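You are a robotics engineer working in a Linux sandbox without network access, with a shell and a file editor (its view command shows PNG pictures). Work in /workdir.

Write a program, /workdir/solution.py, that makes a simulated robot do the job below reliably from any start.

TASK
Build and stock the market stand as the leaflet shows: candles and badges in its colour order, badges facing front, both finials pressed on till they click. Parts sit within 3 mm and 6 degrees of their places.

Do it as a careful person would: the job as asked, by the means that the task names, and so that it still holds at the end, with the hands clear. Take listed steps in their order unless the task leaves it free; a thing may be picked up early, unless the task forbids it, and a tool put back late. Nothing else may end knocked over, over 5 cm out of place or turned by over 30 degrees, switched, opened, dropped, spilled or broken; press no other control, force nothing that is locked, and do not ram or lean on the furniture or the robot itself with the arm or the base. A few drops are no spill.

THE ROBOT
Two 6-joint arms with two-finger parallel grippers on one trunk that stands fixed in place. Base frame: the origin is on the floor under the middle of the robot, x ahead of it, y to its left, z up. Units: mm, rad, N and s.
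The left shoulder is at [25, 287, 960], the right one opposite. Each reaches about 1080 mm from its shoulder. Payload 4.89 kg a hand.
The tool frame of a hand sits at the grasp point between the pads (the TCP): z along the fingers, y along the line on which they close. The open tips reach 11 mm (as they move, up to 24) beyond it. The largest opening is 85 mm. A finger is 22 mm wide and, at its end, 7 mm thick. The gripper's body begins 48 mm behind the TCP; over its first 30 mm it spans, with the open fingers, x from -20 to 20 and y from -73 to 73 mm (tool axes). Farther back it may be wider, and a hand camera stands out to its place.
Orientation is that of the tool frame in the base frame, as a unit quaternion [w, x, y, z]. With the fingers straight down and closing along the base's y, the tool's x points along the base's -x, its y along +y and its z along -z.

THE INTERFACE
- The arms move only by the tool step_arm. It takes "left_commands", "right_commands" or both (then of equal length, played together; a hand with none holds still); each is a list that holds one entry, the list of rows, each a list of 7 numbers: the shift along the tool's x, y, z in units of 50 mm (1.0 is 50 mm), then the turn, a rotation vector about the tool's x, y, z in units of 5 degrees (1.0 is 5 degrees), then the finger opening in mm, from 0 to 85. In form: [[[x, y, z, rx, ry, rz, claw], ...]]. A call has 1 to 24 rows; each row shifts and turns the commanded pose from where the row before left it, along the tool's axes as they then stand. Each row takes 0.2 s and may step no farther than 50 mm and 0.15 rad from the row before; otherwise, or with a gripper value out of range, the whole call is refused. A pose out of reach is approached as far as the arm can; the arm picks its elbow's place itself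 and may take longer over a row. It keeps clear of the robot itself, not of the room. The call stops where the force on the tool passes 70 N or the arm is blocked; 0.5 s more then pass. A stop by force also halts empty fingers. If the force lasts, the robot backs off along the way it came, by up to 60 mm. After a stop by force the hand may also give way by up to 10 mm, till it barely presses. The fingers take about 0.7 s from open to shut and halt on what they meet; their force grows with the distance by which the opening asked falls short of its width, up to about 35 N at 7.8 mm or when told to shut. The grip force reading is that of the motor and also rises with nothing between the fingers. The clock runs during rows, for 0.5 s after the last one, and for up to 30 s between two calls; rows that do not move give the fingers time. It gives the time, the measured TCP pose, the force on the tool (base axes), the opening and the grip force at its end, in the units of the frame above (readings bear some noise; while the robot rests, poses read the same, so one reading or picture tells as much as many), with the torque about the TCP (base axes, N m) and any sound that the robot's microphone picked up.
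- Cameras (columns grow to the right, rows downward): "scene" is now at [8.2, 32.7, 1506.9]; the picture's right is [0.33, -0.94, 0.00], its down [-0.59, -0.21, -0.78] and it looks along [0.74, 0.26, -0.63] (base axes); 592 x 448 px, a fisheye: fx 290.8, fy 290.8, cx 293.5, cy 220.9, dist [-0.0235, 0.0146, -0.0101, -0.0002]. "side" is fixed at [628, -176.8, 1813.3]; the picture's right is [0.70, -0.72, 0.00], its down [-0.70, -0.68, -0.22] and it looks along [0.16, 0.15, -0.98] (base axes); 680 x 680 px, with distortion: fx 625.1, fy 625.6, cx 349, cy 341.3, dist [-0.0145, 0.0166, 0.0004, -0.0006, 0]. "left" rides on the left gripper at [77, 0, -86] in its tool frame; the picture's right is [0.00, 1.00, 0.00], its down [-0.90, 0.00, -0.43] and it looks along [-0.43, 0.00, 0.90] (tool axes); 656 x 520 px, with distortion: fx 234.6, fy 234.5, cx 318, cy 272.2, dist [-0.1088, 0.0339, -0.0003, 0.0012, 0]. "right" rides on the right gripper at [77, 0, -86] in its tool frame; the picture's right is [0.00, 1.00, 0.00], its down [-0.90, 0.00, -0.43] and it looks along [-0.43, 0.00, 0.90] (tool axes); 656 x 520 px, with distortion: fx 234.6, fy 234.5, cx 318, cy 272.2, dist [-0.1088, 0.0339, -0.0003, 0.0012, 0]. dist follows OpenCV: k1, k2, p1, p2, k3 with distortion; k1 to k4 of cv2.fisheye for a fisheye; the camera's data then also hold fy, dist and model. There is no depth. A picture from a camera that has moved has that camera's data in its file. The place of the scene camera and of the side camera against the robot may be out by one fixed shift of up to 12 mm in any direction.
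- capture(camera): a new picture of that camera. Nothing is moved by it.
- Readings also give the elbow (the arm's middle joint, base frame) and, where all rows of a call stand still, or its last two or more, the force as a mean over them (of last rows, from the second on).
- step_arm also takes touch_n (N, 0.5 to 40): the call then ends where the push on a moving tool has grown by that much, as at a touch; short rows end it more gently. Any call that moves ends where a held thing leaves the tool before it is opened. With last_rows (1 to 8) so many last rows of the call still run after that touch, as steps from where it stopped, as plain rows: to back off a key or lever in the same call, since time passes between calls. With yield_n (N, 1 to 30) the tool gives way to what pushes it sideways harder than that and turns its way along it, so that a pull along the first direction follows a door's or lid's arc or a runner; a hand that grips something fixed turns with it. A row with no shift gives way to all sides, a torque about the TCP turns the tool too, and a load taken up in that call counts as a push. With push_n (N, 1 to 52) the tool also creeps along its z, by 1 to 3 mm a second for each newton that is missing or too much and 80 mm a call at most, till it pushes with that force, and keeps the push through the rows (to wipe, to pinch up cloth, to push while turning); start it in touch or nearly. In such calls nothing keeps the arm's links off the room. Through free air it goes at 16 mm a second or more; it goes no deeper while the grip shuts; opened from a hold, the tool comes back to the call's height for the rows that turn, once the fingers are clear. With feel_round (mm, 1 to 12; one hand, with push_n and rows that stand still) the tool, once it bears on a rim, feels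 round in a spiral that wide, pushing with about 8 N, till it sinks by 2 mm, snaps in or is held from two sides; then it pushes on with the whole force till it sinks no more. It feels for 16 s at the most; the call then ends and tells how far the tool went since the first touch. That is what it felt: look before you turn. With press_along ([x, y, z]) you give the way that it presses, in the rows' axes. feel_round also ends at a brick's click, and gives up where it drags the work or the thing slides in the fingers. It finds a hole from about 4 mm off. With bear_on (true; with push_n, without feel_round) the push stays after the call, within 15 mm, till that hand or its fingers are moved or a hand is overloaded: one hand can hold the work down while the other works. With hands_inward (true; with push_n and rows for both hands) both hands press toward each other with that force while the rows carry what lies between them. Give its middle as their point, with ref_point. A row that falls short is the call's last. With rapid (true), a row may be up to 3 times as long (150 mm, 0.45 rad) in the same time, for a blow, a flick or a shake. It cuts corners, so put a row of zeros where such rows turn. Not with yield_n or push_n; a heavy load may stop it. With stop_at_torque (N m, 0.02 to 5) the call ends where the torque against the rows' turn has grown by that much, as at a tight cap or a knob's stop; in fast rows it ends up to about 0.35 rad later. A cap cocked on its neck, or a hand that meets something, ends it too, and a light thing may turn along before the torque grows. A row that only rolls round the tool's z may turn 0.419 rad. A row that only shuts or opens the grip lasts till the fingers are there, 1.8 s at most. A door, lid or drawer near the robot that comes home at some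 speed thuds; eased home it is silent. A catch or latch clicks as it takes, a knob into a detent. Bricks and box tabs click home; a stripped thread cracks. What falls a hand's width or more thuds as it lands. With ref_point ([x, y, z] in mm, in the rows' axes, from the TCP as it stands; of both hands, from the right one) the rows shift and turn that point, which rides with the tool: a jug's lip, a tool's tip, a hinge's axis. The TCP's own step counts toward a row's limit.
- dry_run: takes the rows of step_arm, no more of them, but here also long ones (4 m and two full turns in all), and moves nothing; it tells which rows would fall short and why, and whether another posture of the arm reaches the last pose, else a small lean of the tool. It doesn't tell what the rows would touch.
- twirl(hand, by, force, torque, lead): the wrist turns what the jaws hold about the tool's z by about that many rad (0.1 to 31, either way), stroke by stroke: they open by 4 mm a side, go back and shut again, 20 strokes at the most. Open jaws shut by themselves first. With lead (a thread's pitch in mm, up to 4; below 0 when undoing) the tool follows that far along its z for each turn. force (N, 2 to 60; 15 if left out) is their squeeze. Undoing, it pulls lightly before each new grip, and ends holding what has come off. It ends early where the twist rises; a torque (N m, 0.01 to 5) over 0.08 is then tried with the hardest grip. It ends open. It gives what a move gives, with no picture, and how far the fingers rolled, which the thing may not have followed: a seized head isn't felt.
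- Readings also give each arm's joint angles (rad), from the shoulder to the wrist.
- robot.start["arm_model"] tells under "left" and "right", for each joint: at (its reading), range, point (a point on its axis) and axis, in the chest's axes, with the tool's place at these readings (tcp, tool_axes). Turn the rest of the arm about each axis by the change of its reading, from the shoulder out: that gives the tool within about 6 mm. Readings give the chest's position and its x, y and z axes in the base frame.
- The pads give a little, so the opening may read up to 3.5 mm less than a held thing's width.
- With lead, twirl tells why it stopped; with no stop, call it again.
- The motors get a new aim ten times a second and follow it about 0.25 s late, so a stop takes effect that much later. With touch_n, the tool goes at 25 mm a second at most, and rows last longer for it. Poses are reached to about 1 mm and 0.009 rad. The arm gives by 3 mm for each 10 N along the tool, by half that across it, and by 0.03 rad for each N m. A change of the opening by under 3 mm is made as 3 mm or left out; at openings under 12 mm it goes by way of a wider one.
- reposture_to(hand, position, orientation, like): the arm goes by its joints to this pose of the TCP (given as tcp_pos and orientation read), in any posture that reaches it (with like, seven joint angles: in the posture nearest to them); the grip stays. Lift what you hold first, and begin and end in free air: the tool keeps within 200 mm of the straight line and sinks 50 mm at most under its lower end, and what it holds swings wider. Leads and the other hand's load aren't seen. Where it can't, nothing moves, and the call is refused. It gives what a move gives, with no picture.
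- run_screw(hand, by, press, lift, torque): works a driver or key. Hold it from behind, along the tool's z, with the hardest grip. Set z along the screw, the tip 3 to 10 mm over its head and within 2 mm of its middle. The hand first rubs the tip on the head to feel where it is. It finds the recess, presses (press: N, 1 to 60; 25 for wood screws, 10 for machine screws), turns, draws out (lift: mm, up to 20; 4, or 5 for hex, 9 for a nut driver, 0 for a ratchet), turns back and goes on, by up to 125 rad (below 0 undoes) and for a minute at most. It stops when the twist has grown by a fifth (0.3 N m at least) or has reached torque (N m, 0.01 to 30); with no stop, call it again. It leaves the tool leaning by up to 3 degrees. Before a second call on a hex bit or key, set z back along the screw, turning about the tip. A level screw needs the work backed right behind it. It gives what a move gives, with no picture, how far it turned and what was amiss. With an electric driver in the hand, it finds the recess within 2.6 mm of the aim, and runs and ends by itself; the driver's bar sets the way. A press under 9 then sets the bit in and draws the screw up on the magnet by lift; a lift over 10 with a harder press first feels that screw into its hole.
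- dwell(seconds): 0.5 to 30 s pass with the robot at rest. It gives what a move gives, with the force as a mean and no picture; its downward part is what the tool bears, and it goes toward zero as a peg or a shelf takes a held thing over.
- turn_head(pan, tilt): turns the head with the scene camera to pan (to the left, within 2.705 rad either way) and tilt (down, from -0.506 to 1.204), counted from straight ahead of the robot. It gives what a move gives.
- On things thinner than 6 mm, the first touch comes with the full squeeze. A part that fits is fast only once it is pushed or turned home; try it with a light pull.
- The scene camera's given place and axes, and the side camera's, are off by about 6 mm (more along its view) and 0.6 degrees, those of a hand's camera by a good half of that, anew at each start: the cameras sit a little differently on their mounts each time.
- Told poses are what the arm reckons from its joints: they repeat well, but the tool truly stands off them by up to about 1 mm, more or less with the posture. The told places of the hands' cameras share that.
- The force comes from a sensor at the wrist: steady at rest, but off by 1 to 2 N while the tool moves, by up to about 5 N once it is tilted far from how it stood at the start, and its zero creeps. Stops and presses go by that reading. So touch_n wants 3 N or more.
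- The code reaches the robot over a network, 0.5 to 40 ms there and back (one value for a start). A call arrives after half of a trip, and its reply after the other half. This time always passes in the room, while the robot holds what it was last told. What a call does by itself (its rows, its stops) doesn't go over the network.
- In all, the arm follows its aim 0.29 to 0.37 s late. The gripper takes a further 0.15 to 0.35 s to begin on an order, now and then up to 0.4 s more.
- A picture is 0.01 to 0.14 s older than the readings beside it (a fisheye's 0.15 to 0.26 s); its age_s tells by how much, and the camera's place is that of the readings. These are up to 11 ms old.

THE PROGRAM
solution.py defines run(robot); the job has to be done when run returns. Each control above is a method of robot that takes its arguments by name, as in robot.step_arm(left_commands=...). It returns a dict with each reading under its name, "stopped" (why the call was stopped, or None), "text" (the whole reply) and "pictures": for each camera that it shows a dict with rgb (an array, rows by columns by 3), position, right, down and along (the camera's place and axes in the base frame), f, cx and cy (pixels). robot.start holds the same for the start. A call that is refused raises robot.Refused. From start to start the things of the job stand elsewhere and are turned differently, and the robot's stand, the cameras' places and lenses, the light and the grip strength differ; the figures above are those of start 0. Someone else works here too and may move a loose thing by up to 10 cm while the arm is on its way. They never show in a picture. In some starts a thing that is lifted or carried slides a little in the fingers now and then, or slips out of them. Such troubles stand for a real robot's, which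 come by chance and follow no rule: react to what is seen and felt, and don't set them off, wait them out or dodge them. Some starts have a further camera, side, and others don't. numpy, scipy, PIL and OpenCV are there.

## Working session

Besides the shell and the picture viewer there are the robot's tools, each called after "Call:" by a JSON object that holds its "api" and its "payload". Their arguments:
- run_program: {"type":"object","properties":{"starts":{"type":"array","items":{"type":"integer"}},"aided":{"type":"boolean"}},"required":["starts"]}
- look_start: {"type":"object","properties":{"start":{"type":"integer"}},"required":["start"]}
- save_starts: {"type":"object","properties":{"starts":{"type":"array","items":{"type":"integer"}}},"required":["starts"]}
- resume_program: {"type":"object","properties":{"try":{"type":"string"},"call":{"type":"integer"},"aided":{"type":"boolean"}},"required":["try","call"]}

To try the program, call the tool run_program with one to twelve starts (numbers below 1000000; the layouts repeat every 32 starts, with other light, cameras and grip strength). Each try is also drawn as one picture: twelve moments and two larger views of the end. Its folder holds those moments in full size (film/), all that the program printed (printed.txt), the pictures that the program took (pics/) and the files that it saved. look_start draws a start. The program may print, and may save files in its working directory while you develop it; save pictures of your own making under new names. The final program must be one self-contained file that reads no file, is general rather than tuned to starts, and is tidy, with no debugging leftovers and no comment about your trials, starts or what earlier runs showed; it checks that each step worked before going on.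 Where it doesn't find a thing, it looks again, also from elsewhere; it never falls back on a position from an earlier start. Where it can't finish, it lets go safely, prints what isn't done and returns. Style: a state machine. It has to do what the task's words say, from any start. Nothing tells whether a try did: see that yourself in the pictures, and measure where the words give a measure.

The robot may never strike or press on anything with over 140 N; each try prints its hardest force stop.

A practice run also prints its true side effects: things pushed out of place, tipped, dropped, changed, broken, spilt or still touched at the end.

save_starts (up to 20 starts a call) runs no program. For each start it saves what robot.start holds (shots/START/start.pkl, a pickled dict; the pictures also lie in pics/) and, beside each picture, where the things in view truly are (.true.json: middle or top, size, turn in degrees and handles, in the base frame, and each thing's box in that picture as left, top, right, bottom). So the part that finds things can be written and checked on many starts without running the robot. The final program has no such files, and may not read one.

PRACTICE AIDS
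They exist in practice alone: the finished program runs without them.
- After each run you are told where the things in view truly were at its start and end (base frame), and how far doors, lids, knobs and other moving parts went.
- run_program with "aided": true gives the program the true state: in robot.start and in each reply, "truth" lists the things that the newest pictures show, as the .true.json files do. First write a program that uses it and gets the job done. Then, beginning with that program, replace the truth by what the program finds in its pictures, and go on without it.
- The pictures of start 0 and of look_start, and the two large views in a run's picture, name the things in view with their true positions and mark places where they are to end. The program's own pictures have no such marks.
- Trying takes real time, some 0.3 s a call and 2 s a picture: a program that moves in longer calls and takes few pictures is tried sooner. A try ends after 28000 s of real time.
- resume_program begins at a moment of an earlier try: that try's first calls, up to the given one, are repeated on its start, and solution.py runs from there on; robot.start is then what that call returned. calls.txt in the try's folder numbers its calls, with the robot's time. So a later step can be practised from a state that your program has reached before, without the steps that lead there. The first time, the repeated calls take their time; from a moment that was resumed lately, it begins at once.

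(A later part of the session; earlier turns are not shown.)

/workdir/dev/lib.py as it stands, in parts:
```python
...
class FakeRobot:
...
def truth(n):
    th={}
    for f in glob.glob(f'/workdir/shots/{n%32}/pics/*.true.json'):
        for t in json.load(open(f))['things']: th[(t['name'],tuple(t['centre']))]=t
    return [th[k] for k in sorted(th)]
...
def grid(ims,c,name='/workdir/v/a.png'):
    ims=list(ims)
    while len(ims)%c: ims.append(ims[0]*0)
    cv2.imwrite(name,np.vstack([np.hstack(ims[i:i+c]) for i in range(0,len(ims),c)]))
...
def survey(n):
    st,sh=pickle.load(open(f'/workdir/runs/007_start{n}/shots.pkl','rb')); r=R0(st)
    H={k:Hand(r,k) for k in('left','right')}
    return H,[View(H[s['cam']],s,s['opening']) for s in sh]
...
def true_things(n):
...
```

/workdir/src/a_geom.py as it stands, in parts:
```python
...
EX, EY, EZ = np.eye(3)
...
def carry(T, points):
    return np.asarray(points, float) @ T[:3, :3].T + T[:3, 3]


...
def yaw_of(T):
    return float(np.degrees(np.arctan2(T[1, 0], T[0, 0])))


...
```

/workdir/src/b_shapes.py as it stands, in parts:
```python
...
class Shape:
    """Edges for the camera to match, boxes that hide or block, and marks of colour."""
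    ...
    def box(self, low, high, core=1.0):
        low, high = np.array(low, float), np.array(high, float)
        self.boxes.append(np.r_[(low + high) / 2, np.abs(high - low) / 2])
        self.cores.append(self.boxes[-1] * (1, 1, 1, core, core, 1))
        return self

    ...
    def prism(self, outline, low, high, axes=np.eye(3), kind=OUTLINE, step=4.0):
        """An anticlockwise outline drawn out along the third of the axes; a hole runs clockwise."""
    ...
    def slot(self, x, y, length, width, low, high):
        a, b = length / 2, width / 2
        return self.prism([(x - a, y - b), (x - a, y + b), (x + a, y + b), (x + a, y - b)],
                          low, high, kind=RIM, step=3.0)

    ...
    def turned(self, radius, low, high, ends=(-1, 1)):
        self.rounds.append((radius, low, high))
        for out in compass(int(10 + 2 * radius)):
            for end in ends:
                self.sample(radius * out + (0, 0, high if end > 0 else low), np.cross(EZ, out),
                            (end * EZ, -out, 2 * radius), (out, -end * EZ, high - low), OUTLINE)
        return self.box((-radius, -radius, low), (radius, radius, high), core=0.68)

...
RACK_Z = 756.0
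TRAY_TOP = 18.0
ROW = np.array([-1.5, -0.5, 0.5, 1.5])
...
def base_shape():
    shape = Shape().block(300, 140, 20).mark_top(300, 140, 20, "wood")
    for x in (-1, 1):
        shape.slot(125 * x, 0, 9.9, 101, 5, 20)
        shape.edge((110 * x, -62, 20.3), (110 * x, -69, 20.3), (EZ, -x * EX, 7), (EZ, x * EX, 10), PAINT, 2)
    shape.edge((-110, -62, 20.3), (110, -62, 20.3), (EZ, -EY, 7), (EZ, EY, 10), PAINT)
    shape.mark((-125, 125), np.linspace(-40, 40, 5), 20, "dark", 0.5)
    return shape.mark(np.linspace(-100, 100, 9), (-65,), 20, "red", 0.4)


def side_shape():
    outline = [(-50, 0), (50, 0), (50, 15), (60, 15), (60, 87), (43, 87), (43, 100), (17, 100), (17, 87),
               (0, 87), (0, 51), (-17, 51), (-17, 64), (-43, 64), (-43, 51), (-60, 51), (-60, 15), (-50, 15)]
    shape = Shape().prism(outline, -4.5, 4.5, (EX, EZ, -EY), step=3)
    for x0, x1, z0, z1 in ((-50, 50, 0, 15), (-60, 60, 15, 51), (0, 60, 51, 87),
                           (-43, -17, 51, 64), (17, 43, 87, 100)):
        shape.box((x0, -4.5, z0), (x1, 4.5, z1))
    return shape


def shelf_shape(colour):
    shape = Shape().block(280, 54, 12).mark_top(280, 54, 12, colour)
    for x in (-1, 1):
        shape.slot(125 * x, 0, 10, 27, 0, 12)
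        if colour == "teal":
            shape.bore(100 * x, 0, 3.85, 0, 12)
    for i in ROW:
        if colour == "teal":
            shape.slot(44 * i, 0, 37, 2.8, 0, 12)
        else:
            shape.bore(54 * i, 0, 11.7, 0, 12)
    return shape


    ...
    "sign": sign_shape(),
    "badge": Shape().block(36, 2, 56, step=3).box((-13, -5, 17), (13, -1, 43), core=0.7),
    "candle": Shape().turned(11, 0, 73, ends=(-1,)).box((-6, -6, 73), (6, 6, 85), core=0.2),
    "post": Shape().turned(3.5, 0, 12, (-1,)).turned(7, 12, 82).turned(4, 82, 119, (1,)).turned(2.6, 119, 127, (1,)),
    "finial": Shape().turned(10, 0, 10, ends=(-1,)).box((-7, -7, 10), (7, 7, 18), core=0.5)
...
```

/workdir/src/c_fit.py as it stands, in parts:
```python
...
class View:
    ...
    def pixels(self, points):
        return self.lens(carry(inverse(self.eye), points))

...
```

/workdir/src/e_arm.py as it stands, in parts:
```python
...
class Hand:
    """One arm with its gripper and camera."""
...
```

```bash
cd /workdir; ls start0/pics shots | head -60; ls runs; python -c "
import json
exec(open('dev/lib.py').read())
for t in truth(0): print(t)
"
```

```text
shots:
0
1
10
11
12
13
14
15
16
17
18
19
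2
20
21
22
23
24
25
26
27
28
29
3
30
31
4
5
6
7
8
9

start0/pics:
000_left.json
000_left.png
000_right.json
000_right.png
000_scene.json
000_scene.png
000_side.json
000_side.png
002_start1
004_start0
005_start0
006_start0
007_start1
007_start12
007_start15
007_start17
007_start21
007_start26
007_start27
007_start28
007_start30
007_start5
007_start6
007_start9
{'name': 'badge card', 'centre': [757.0, -392.0, 772.0], 'size': [36.0, 6.0, 56.0], 'yaw': -90.0, 'tilt': 2, 'foot_top_z': [744.0, 800.0], 'box': [28, 326, 71, 342]}
{'name': 'badge card', 'centre': [757.0, -334.0, 772.0], 'size': [36.0, 6.0, 56.0], 'yaw': -90.0, 'tilt': 2, 'foot_top_z': [744.0, 800.0], 'box': [58, 326, 96, 342]}
{'name': 'badge card', 'centre': [757.0, -276.0, 772.0], 'size': [36.0, 6.0, 56.0], 'yaw': -90.0, 'tilt': 2, 'foot_top_z': [744.0, 800.0], 'box': [87, 327, 122, 343]}
{'name': 'badge card', 'centre': [757.0, -218.0, 772.0], 'size': [36.0, 6.0, 56.0], 'yaw': -90.0, 'tilt': 2, 'foot_top_z': [744.0, 800.0], 'box': [114, 327, 147, 344]}
{'name': 'badge shelf', 'centre': [847.0, 276.0, 762.0], 'size': [280.0, 54.0, 12.0], 'yaw': -1.0, 'tilt': 0, 'foot_top_z': [756.0, 768.0], 'box': [357, 308, 401, 410]}
{'name': 'candle shelf', 'centre': [848.0, 366.0, 762.0], 'size': [280.0, 54.0, 12.0], 'yaw': -1.0, 'tilt': 0, 'foot_top_z': [756.0, 768.0], 'box': [393, 309, 449, 409]}
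{'name': 'sign post', 'centre': [995.0, -275.0, 809.0], 'size': [14.0, 14.0, 127.0], 'yaw': -90.0, 'tilt': 0, 'foot_top_z': [745.0, 872.0]}
{'name': 'sign post', 'centre': [995.0, -215.0, 809.0], 'size': [14.0, 14.0, 127.0], 'yaw': -90.0, 'tilt': 0, 'foot_top_z': [745.0, 872.0], 'box': [152, 424, 164, 440]}
{'name': 'stall candle', 'centre': [825.0, -392.0, 786.0], 'size': [22.0, 22.0, 85.0], 'yaw': -90.0, 'tilt': 0, 'foot_top_z': [744.0, 829.0], 'box': [33, 346, 83, 382]}
{'name': 'stall candle', 'centre': [825.0, -334.0, 786.0], 'size': [22.0, 22.0, 85.0], 'yaw': -90.0, 'tilt': 0, 'foot_top_z': [744.0, 829.0], 'box': [65, 346, 107, 382]}
{'name': 'stall candle', 'centre': [825.0, -276.0, 786.0], 'size': [22.0, 22.0, 85.0], 'yaw': -90.0, 'tilt': 0, 'foot_top_z': [744.0, 829.0], 'box': [94, 347, 131, 382]}
{'name': 'stall candle', 'centre': [825.0, -218.0, 786.0], 'size': [22.0, 22.0, 85.0], 'yaw': -90.0, 'tilt': 0, 'foot_top_z': [744.0, 829.0], 'box': [126, 348, 155, 372]}
{'name': 'stall sign', 'centre': [846.0, 201.0, 774.0], 'size': [224.0, 16.0, 36.0], 'yaw': -1.0, 'tilt': 0, 'foot_top_z': [756.0, 792.0], 'box': [334, 321, 351, 411]}
{'name': 'stall stand base', 'centre': [777.0, -14.0, 750.0], 'size': [300.0, 142.0, 20.0], 'yaw': 99.0, 'tilt': 0, 'foot_top_z': [740.0, 760.0], 'box': [153, 294, 314, 366]}
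{'name': 'stepped side', 'centre': [950.0, -395.0, 794.0], 'size': [9.0, 120.0, 100.0], 'yaw': -90.0, 'tilt': 0, 'foot_top_z': [744.0, 844.0], 'box': [67, 370, 98, 420]}
{'name': 'stepped side', 'centre': [950.0, -340.0, 794.0], 'size': [9.0, 120.0, 100.0], 'yaw': -90.0, 'tilt': 0, 'foot_top_z': [744.0, 844.0], 'box': [95, 372, 114, 388]}
```

View /workdir/start0/pics/000_side.png

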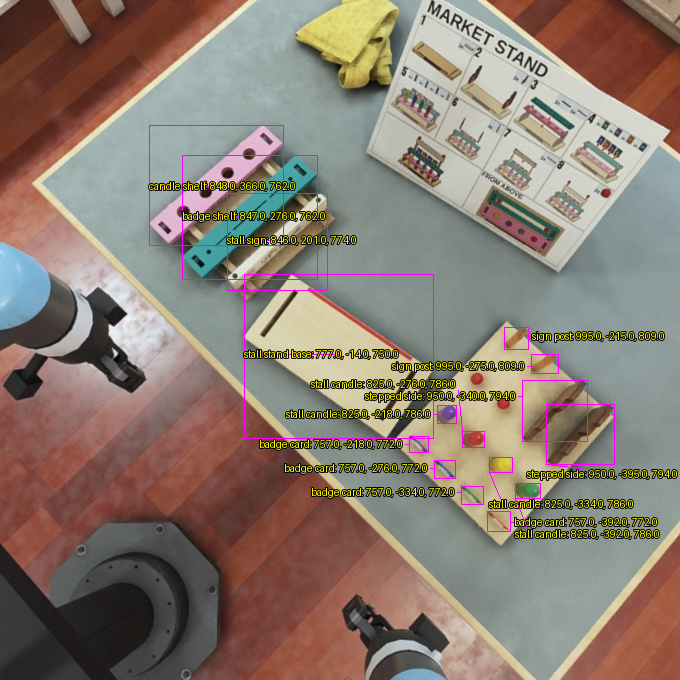

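```bash
cd /workdir; cat > dev/t_lay.py <<'E'
exec(open('/workdir/dev/lib.py').read())
for n in range(32):
    try:
        th=true_things(n)
    except Exception as e:
        print(n,'err',e); continue
    r=FakeRobot(n); s=''
    for k in ('base','tray','candle shelf','badge shelf','sign'):
        if k in th:
            T=th[k].pose; s+=f"{k[:6]:6s}({T[0,3]:4.0f},{T[1,3]:4.0f},{yaw_of(T):4.0f}{' t%d'%th[k].tilt if getattr(th[k],'tilt',0) else ''}) "
        else: s+=k+' - '
    print(n,s,np.round(Hand(r,'left').shoulder))
E
python dev/t_lay.py; python - <<'E'
import pickle
s=pickle.load(open('/workdir/shots/0/start.pkl','rb')); print(s.keys()); print(s['text'][:1500]); print(s['arm_model']['left'])
E
```

```text
0 base  ( 776, -14,  99) tray  ( 880,-305, -90) candle( 848, 366,  -1) badge ( 847, 276,  -1) sign  ( 846, 201,  -1)  [ 60. 420. 960.]
1 base  ( 716,  -5,  88) tray  ( 818,-307, -90) candle( 707, 382,  -6) badge ( 755, 275, 175) sign  ( 682, 201,-179 t7)  [ 60. 420. 960.]
2 base  ( 724,   1,  67) tray  ( 841,-313, -90) candle( 875, 373,-179 t4) badge ( 792, 272, 177) sign  ( 759, 210, 179 t4)  [ 60. 420. 960.]
3 base  ( 795,  60,  43) tray  ( 824,-263, -94) candle( 877, 423, 179 t4) badge ( 803, 334,   0) sign  ( 804, 259,   0)  [ 60. 420. 960.]
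4 base  ( 810,  -5,  22) tray  ( 870,-311, -89) candle( 846, 379,   1) badge ( 903, 295,   4) sign  ( 735, 213,  -7 t7)  [ 60. 420. 960.]
5 base  ( 799, -80,-159) tray  ( 833,-363, -94) candle( 806, 321,  -1) badge ( 805, 231,  -1) sign  ( 804, 156,  -1)  [ 60. 420. 960.]
6 base  ( 827, 196,   0) tray  ( 880,-155, -90) candle( 845, 513,   6) badge ( 855, 423,   6) sign  ( 838, 345, 175)  [ 60. 420. 960.]
7 base  ( 760,  -7,  19) tray  ( 819,-311, -88) candle( 804, 378,  -6) badge ( 795, 289,  -6) sign  ( 787, 214,  -6)  [ 60. 420. 960.]
8 base  ( 857, -39,-167) tray  ( 880,-305, -90) candle( 848, 339, -13) badge ( 828, 252, -13) sign  ( 812, 178, -13)  [ 60. 420. 960.]
9 base  ( 722, 106, 170) tray  ( 821,-265, -93) candle( 800, 430,   0) badge ( 800, 340,   0) sign  ( 793, 274,  -6)  [ 60. 420. 960.]
10 base  ( 787,  27,  29) tray  ( 830,-255, -90) candle( 843, 407, 177) badge ( 799, 327,   1) sign  ( 801, 252,   1)  [ 60. 420. 960.]
11 base  ( 816,  48, -73) tray  ( 830,-255, -90) candle( 800, 430,   0) badge ( 829, 325, 180) sign  ( 800, 265,   0)  [ 60. 420. 960.]
12 base  ( 772, 105,-121) tray  ( 830,-205, -90) candle( 800, 480,   0) badge ( 800, 390,   0) sign  ( 693, 316,   7 t8)  [ 60. 420. 960.]
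13 base  ( 792,   0,-136) tray  ( 830,-305, -90) candle( 800, 380,   0) badge ( 800, 290,   0) sign  ( 800, 215,   0)  [ 60. 420. 960.]
14 base  ( 860,  89,   7) tray  ( 913,-259, -90) candle( 901, 399,  -7) badge ( 889, 309,  -7) sign  ( 836, 238, 179 t4)  [ 60. 420. 960.]
15 base  ( 856,  24, 174) tray  ( 880,-255, -90) candle( 864, 421,  -9) badge ( 946, 308,  -6 t6) sign  ( 828, 229, -17 t10)  [ 60. 420. 960.]
16 base  ( 822, 105, 178) tray  ( 880,-155, -90) candle( 793, 538,-177) badge ( 850, 440,   0) sign  ( 850, 365,   0)  [ 60. 420. 960.]
17 base  ( 772,  -6, -12) tray  ( 831,-310, -91) candle( 812, 337, -24) badge ( 775, 255, -24) sign  ( 744, 187, -24)  [ 60. 420. 960.]
18 base  ( 850,  18, 141) tray  ( 880,-305, -90) candle( 850, 380,   0) badge ( 850, 290,   0) sign  ( 769, 222,-173 t5)  [ 60. 420. 960.]
19 base  ( 781, -76,-162) tray  ( 830,-355, -90) candle( 813, 290,  -7) badge ( 802, 201,  -7) sign  ( 792, 126,  -7)  [ 60. 420. 960.]
20 base  ( 800,  26, -30) tray  ( 880,-255, -90) candle( 850, 430,   0) badge ( 898, 330,   3) sign  ( 850, 265,   0)  [ 60. 420. 960.]
21 base  ( 771,  77, -19) tray  ( 843,-257, -89) candle( 740, 435,  -6 t3) badge ( 800, 340,   0) sign  ( 800, 265,   0)  [ 60. 420. 960.]
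22 base  ( 754,  40,   2) tray  ( 810,-261, -91) candle( 804, 419,  -1) badge ( 802, 329,  -1) sign  ( 800, 254,  -1)  [ 60. 420. 960.]
23 base  ( 792,-112,   9) tray  ( 827,-366, -92) candle( 800, 330,   0) badge ( 736, 226,  -5 t4) sign  ( 800, 165,   0)  [ 60. 420. 960.]
24 base  ( 752,  61, 167) tray  ( 830,-205, -90) candle( 807, 444, -18) badge ( 780, 358, -18) sign  ( 757, 287, -18)  [ 60. 420. 960.]
25 base  ( 738, 121, 142) tray  ( 830,-205, -90) candle( 800, 480,   0) badge ( 800, 390,   0) sign  ( 800, 315,   0)  [ 60. 420. 960.]
26 base  ( 891,  49,-172) tray  ( 915,-262, -91) candle( 900, 427,   3) badge ( 905, 337,   3) sign  ( 859, 233,-174 t4)  [ 60. 420. 960.]
27 base  ( 800,  53, 172) tray  ( 838,-209, -90) candle( 825, 459,-164 t6) badge ( 756, 352,  20) sign  ( 781, 282,  20)  [ 60. 420. 960.]
28 base  ( 872,  49, 105) tray  ( 880,-255, -90) candle( 881, 420,-178) badge ( 850, 340,   0) sign  ( 850, 265,   0)  [ 60. 420. 960.]
29 base  ( 818,  33, 176) tray  ( 884,-312, -93) candle( 850, 380,   0) badge ( 850, 290,   0) sign  ( 850, 215,   0)  [ 60. 420. 960.]
30 base  ( 796, 119,  37) tray  ( 812,-216, -93) candle( 800, 480,   0) badge ( 800, 390,   0) sign  ( 800, 315,   0)  [ 60. 420. 960.]
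31 base  ( 740,  55,-139) tray  ( 830,-255, -90) candle( 798, 421,  -1) badge ( 796, 331,  -1) sign  ( 794, 256,  -1)  [ 60. 420. 960.]
dict_keys(['stopped', 'text', 't', 'left_tcp_pos', 'left_orientation', 'left_force', 'left_torque', 'left_opening', 'left_grip_force', 'left_joint angles', 'left_elbow', 'right_tcp_pos', 'right_orientation', 'right_force', 'right_torque', 'right_opening', 'right_grip_force', 'right_joint angles', 'right_elbow', 'chest position', 'chest axes', 'head pan, tilt', 'pictures', 'arm_model'])
t: 0.0
left_tcp_pos: [538.7, 155.2, 1026.4]
left_orientation: [0.0, -0.001, 1.0, 0.001]
left_force: [0.0, 0.0, 0.0]
left_torque: [0.0, 0.0, 0.0]
left_opening: 85.2
left_grip_force: 0.0
left_joint angles: [0.258, 0.131, 0.0, 1.733, 1.862, 1.571, 0.26]
left_elbow: [112.1, 399.0, 1381.0]
right_tcp_pos: [539.8, -346.3, 1015.3]
right_orientation: [0.0, 0.0, 1.0, 0.0]
right_force: [0.0, 0.0, 0.0]
right_torque: [0.0, 0.0, 0.0]
right_opening: 85.2
right_grip_force: 0.1
right_joint angles: [-0.127, -0.009, 0.0, 1.911, 1.902, 1.571, -0.127]
right_elbow: [56.9, -413.1, 1385.1]
chest position: [0.0, 0.1, 959.9]
chest axes: [[1.0, 0.0, 0.0], [0.0, 1.0, 0.0], [0.0, 0.0, 1.0]]
head pan, tilt: [0.333, 0.677]
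{'at': [0.25831, 0.13038, 0.0, 1.73224, 1.86157, 1.57167, 0.25936], 'range': [[-2.96706, 2.96706], [-1.65806, 1.95477], [0.0, 0.0], [0.03491, 2.86234], [-1.15192, 4.76475], [-2.96706, 2.96706], [-3.05433, 3.05433]], 'point': [[60.0, 420.0, 0.0], [24.8, 286.6, 0.0], [24.8, 286.6, 0.0], [111.7, 399.1, 421.4], [474.6, 303.2, 308.6], [442.2, 180.4, 308.6], [538.8, 155.0, 208.4]], 'axis': [[0.0, 0.0, -1.0], [0.2554, 0.9668, 0.0], [0.0, 0.0, 0.0], [0.2554, 0.9668, 0.0], [-0.2554, -0.9668, 0.0], [0.9668, -0.2554, -0.0011], [0.0009, -0.0011, 1.0]], 'slides': [False, False, False, False, False, False, False], 'tcp': [538.7, 155.2, 66.4], 'tool_axes': [[-1.0, -0.0011, 0.0009], [-0.0011, 1.0, 0.0011], [-0.0009, 0.0011, -1.0]]}
```

```bash
cd /workdir; cat > dev/t_sign.py <<'E'
exec(open('/workdir/dev/lib.py').read())
ims=[]
for n in (1,5,6,26):
    H,V=survey(n); th=true_things(n); s=th['sign']
    for i in (7,11,2):
        v=V[i]; uv=v.pixels(carry(s.pose,[(0,0,18)]))[0]
        im=np.clip(v.rgb[:,:,::-1],0,255).astype(np.uint8)
        c=cv2.getRectSubPix(im,(220,260),tuple(map(float,uv)))
        ims.append(cv2.resize(c,None,fx=1.3,fy=1.3))
grid(ims,6)
E
python dev/t_sign.py
```

```text
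(no output)
```

View /workdir/v/a.png

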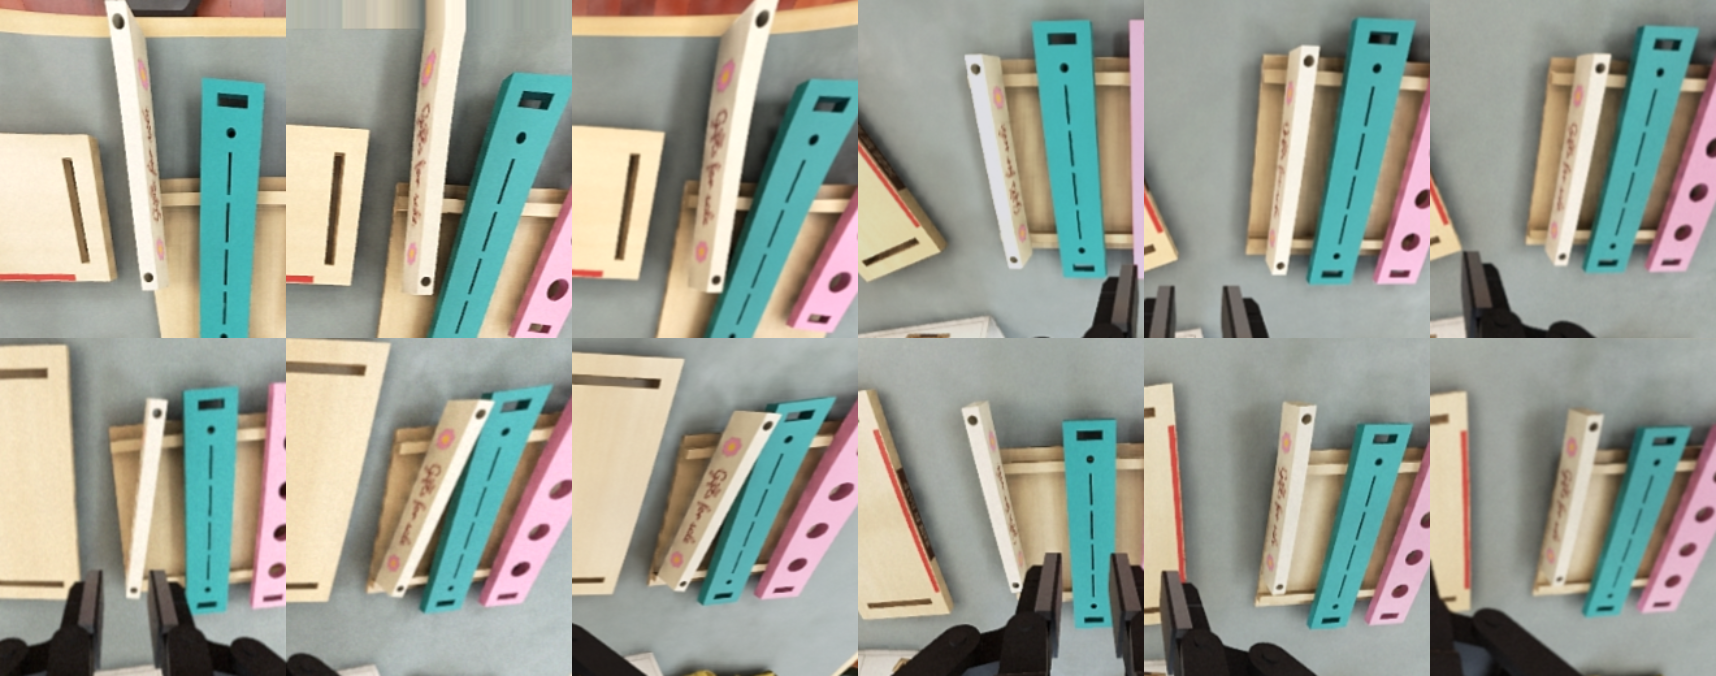

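```bash
cd /workdir; python - <<'E'
import re
s=open('src/b_shapes.py').read()
s=s.replace("TRAY_TOP = 18.0","TRAY_TOP = 16.0")
old=s[s.index("def side_shape"):s.index("def shelf_shape")]
new='''def side_shape():
    outline = [(-50, 0), (50, 0), (50, 12), (60, 12), (60, 84), (43, 84), (43, 100), (17, 100), (17, 84),
               (0, 84), (0, 48), (-17, 48), (-17, 64), (-43, 64), (-43, 48), (-60, 48), (-60, 12), (-50, 12)]
    shape = Shape().prism(outline, -4.5, 4.5, (EX, EZ, -EY), step=3)
    for x0, x1, z0, z1 in ((-50, 50, 0, 12), (-60, 60, 12, 48), (0, 60, 48, 84),
                           (-43, -17, 48, 64), (17, 43, 84, 100)):
        shape.box((x0, -4.5, z0), (x1, 4.5, z1))
    return shape


'''
s=s.replace(old,new)
s=s.replace("shape.slot(125 * x, 0, 9.9, 101, 5, 20)","shape.slot(125 * x, 0, 9.9, 101, 8, 20)")
s=s.replace('.box((-13, -5, 17), (13, -1, 43), core=0.7)','.box((-13, -5, 15.5), (13, -1, 41.5), core=0.7)')
s=s.replace('Shape().turned(11, 0, 73, ends=(-1,)).box((-6, -6, 73), (6, 6, 85), core=0.2)','Shape().turned(11, 0, 76).box((-6, -6, 76), (6, 6, 85), core=0.2)')
s=s.replace('turned(3.5, 0, 12, (-1,)).turned(7, 12, 82)','turned(3.5, 0, 11, (-1,)).turned(7, 11, 82)')
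open('src/b_shapes.py','w').write(s)
E
cat dev/t_tray.py; cat dev/t_leaf.py; cat dev/t_find.py; cat runs/006_start0/calls.txt | head -70
```

```text
exec(open('/workdir/dev/lib.py').read())
SE=[('badge',c,P(x,-120,4)) for c,x in zip(('purple','blue','green','orange'),ROW*58)]+[('candle',c,P(x,-55,4)) for c,x in zip(('purple','red','yellow','green'),ROW*58)]+[('side','brown',P(x,70,4,90)) for x in(35,90)]+[('post','amber',P(x,115,5)) for x in(-90,-30)]
res=[];ims=[]
for n in SURV:
    H,V=survey(n); T=true_things(n); B=T['base']; Tr=T['tray']; vs=[V[i] for i in(0,1,2,3,4,5)]
    fit(vs,{B:ON_TABLE},[B],(12,8,4,2,2),calibrate=True)
    parts=[Thing(k,c,p.copy(),Tr) for k,c,p in SE]; o=[B,Tr]+parts
    for t in parts: t.pivot=np.array([0,0,10.])
    fit(vs,{Tr:(6,6,2,.02,.02,2)},o,(10,5,2))
    fit(vs,{t:(3,3,1,.01 if t.kind!='badge' else 2,.01,.01) for t in parts},o,(5,3,2))
    res.append([np.r_[twist_between(p,t.pose)[:3],np.degrees(twist_between(p,t.pose)[3]),agreement(vs,[t],o)] for t,(_,_,p) in zip(parts,SE)]+[np.r_[twist_between(true_things(n)['tray'].pose,Tr.pose)[:3],0,agreement(vs,[Tr],o)]])
    if n in(15,9): ims+= [draw(V[1],o,1.5)[:620],draw(V[0],o,1.5)[:620]]
res=np.array(res)
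for i in range(13): print((SE+[('tray','')])[i][:2],np.median(res[:,i],0),res[:,i].std(0))
grid(ims,2)
exec(open('/workdir/dev/lib.py').read())
ims=[]
for n in SURV:
    H,V=survey(n); T=true_things(n); B=T['base']
    fit([V[i] for i in(0,2,3,4,5)],{B:ON_TABLE},[B],(12,8,4,2,2),calibrate=True)
    vs=[V[1],V[6]]
    pl=ColourMap(vs).places(SHAPES['leaflet'].marks,shift(z=740),np.arange(-140,-40,3.),2)
    L=Thing('leaflet','cream',pl[0][1]); p0=L.pose.copy()
    fit(vs,{L:(8,8,.3,.3,.05,4)},[L],(14,8,4,2))
    print(n,round(pl[0][0],2),round(pl[1][0],2),L.pose[:3,3],round(yaw_of(L.pose),1),twist_between(p0,L.pose)[:2],round(agreement(vs,[L],[L]),2))
    X,Y=np.meshgrid(np.arange(-220,220,.5),np.arange(110,-15,-.5)); p=carry(L.pose@SHEET,np.stack([X,Y,X*0],-1))
    im=np.clip(V[6].colours(V[6].pixels(p)),0,255)[:,:,::-1].astype(np.uint8).copy()
    for x in range(-200,201,20): im[:,(x+220)*2][::4]=(255,0,0)
    for y in range(0,101,20): im[(110-y)*2][::4]=(255,0,0)
    ims.append(im)
grid(ims[:4],2)
exec(open('/workdir/dev/lib.py').read())
for n in SURV:
    H,V=survey(n); T=true_things(n); t0=time.time()
    cm=ColourMap([V[i] for i in(0,2,3)]); cl=ColourMap([V[7],V[8]]); cf=ColourMap([V[1],V[6]])
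    out=f'{n}: '; found={}
    for k,c,m,z,yaws in(('base','wood',cm,740,FULL_TURN),('tray','wood',cm,740,FULL_TURN),('candle shelf','pink',cl,756,HALF_TURN),('badge shelf','teal',cl,756,HALF_TURN),('sign','cream',cl,756,HALF_TURN),('leaflet','cream',cf,740,np.arange(-140,-40,3.))):
        pl=m.places(SHAPES[k].marks,shift(z=z),yaws,2); found[k]=Thing(k,c,pl[0][1])
        if k in T:
            e=twist_between(T[k].pose,pl[0][1]); dy=(yaw_of(pl[0][1])-yaw_of(T[k].pose)+90)%180-90 if yaws is HALF_TURN else (yaw_of(pl[0][1])-yaw_of(T[k].pose)+180)%360-180
            out+=f"{k[:6]} {pl[0][0]:.2f}/{pl[1][0]:.2f} e{np.hypot(*e[:2]):.0f},{dy:.0f} | "
        else: out+=f"{k} {pl[0][0]:.2f}/{pl[1][0]:.2f} {pl[0][1][:2,3]} {yaw_of(pl[0][1]):.0f}"
    print(out,round(time.time()-t0,1))
    B=found['base']; o=list(found.values())
    for hn,vs in(('right',[V[i] for i in(0,2,3,4,5)]),('left',[V[i] for i in(7,9,10,11)])):
        fit(vs,{B:ON_TABLE},o,(12,8,4,2,2),calibrate=True); tw=twist_between(H[hn].told_mount,H[hn].mount)
        print('    ',hn,tw[:3],np.degrees(tw[3:]),'base',B.pose[:3,3],round(yaw_of(B.pose),2),'true',T['base'].pose[:2,3],round(agreement(vs,[B],o),2),np.abs([v.wobble[:3] for v in vs]).max().round(2))
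1 2.3 s step_arm
2 3.1 s step_arm
3 3.9 s step_arm
4 4.8 s step_arm
5 5.6 s step_arm
6 6.4 s step_arm
7 7.3 s step_arm
8 8.1 s step_arm
9 8.9 s step_arm
10 9.7 s step_arm
11 10.6 s step_arm
12 11.4 s step_arm
13 12.2 s step_arm
14 13.1 s step_arm
15 13.9 s step_arm
16 14.7 s step_arm
17 15.5 s step_arm
18 16.4 s step_arm
19 17.2 s step_arm
20 18.0 s step_arm
21 18.9 s step_arm
22 19.7 s step_arm
23 20.5 s step_arm
24 21.3 s step_arm
25 22.2 s step_arm
26 23.0 s step_arm
27 23.8 s step_arm
28 24.6 s step_arm
29 25.5 s step_arm
30 26.3 s step_arm
31 27.1 s step_arm
32 28.0 s step_arm
33 28.8 s step_arm
34 29.6 s step_arm
35 30.4 s step_arm
36 31.3 s step_arm
37 32.1 s step_arm
38 32.9 s step_arm
39 33.8 s step_arm
40 34.6 s step_arm
41 35.4 s step_arm
42 36.2 s step_arm
43 37.1 s step_arm
44 37.9 s step_arm
45 38.7 s step_arm
46 39.5 s step_arm
47 40.4 s step_arm
48 41.2 s step_arm
49 42.0 s step_arm
50 42.9 s step_arm
51 43.7 s step_arm
52 44.5 s step_arm
53 45.3 s step_arm
54 46.2 s step_arm
55 47.6 s step_arm
56 49.0 s step_arm
57 50.5 s step_arm
58 51.9 s step_arm
59 53.3 s step_arm
60 54.7 s step_arm
61 55.6 s step_arm
62 56.4 s step_arm
63 57.2 s step_arm
64 58.0 s step_arm
65 58.9 s step_arm
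66 59.7 s step_arm
67 60.5 s step_arm
68 61.4 s step_arm
69 62.2 s step_arm
70 63.0 s step_arm
```

```bash
cd /workdir; python dev/t_tray.py
```

```text
('badge', 'purple') [ 0.11 -0.37 -0.74  1.23  0.64] [0.37 0.55 0.43 0.75 0.12]
('badge', 'blue') [ 0.37 -0.62 -0.58  0.76  0.53] [1.11 0.66 0.4  0.67 0.13]
('badge', 'green') [ 0.24 -0.35 -0.47  0.88  0.66] [0.86 0.81 0.31 0.97 0.15]
('badge', 'orange') [ 0.16 -0.01 -0.27  1.24  0.7 ] [1.37 1.06 0.38 1.48 0.15]
('candle', 'purple') [ 0.28  0.12  0.13 -0.    0.67] [0.3  0.14 0.37 0.   0.06]
('candle', 'red') [ 0.35  0.24 -0.    0.    0.87] [0.28 0.15 0.45 0.   0.1 ]
('candle', 'yellow') [0.48 0.26 0.16 0.   0.94] [0.39 0.16 0.45 0.   0.04]
('candle', 'green') [ 0.56  0.21 -0.07 -0.    0.73] [0.56 0.15 0.47 0.   0.09]
('side', 'brown') [ 0.56 -0.49 -1.49 -0.    0.92] [0.18 0.28 0.36 0.   0.02]
('side', 'brown') [ 0.62 -0.74 -1.67 -0.    0.93] [0.28 0.41 0.61 0.   0.03]
('post', 'amber') [ 0.05  0.71 -2.48  0.    0.95] [0.31 0.22 0.67 0.   0.01]
('post', 'amber') [ 0.4   0.7  -2.71  0.    0.97] [0.31 0.23 0.66 0.   0.02]
('tray', '') [ 0.48 -0.14  0.75  0.    0.98] [0.93 0.4  0.35 0.   0.04]
```

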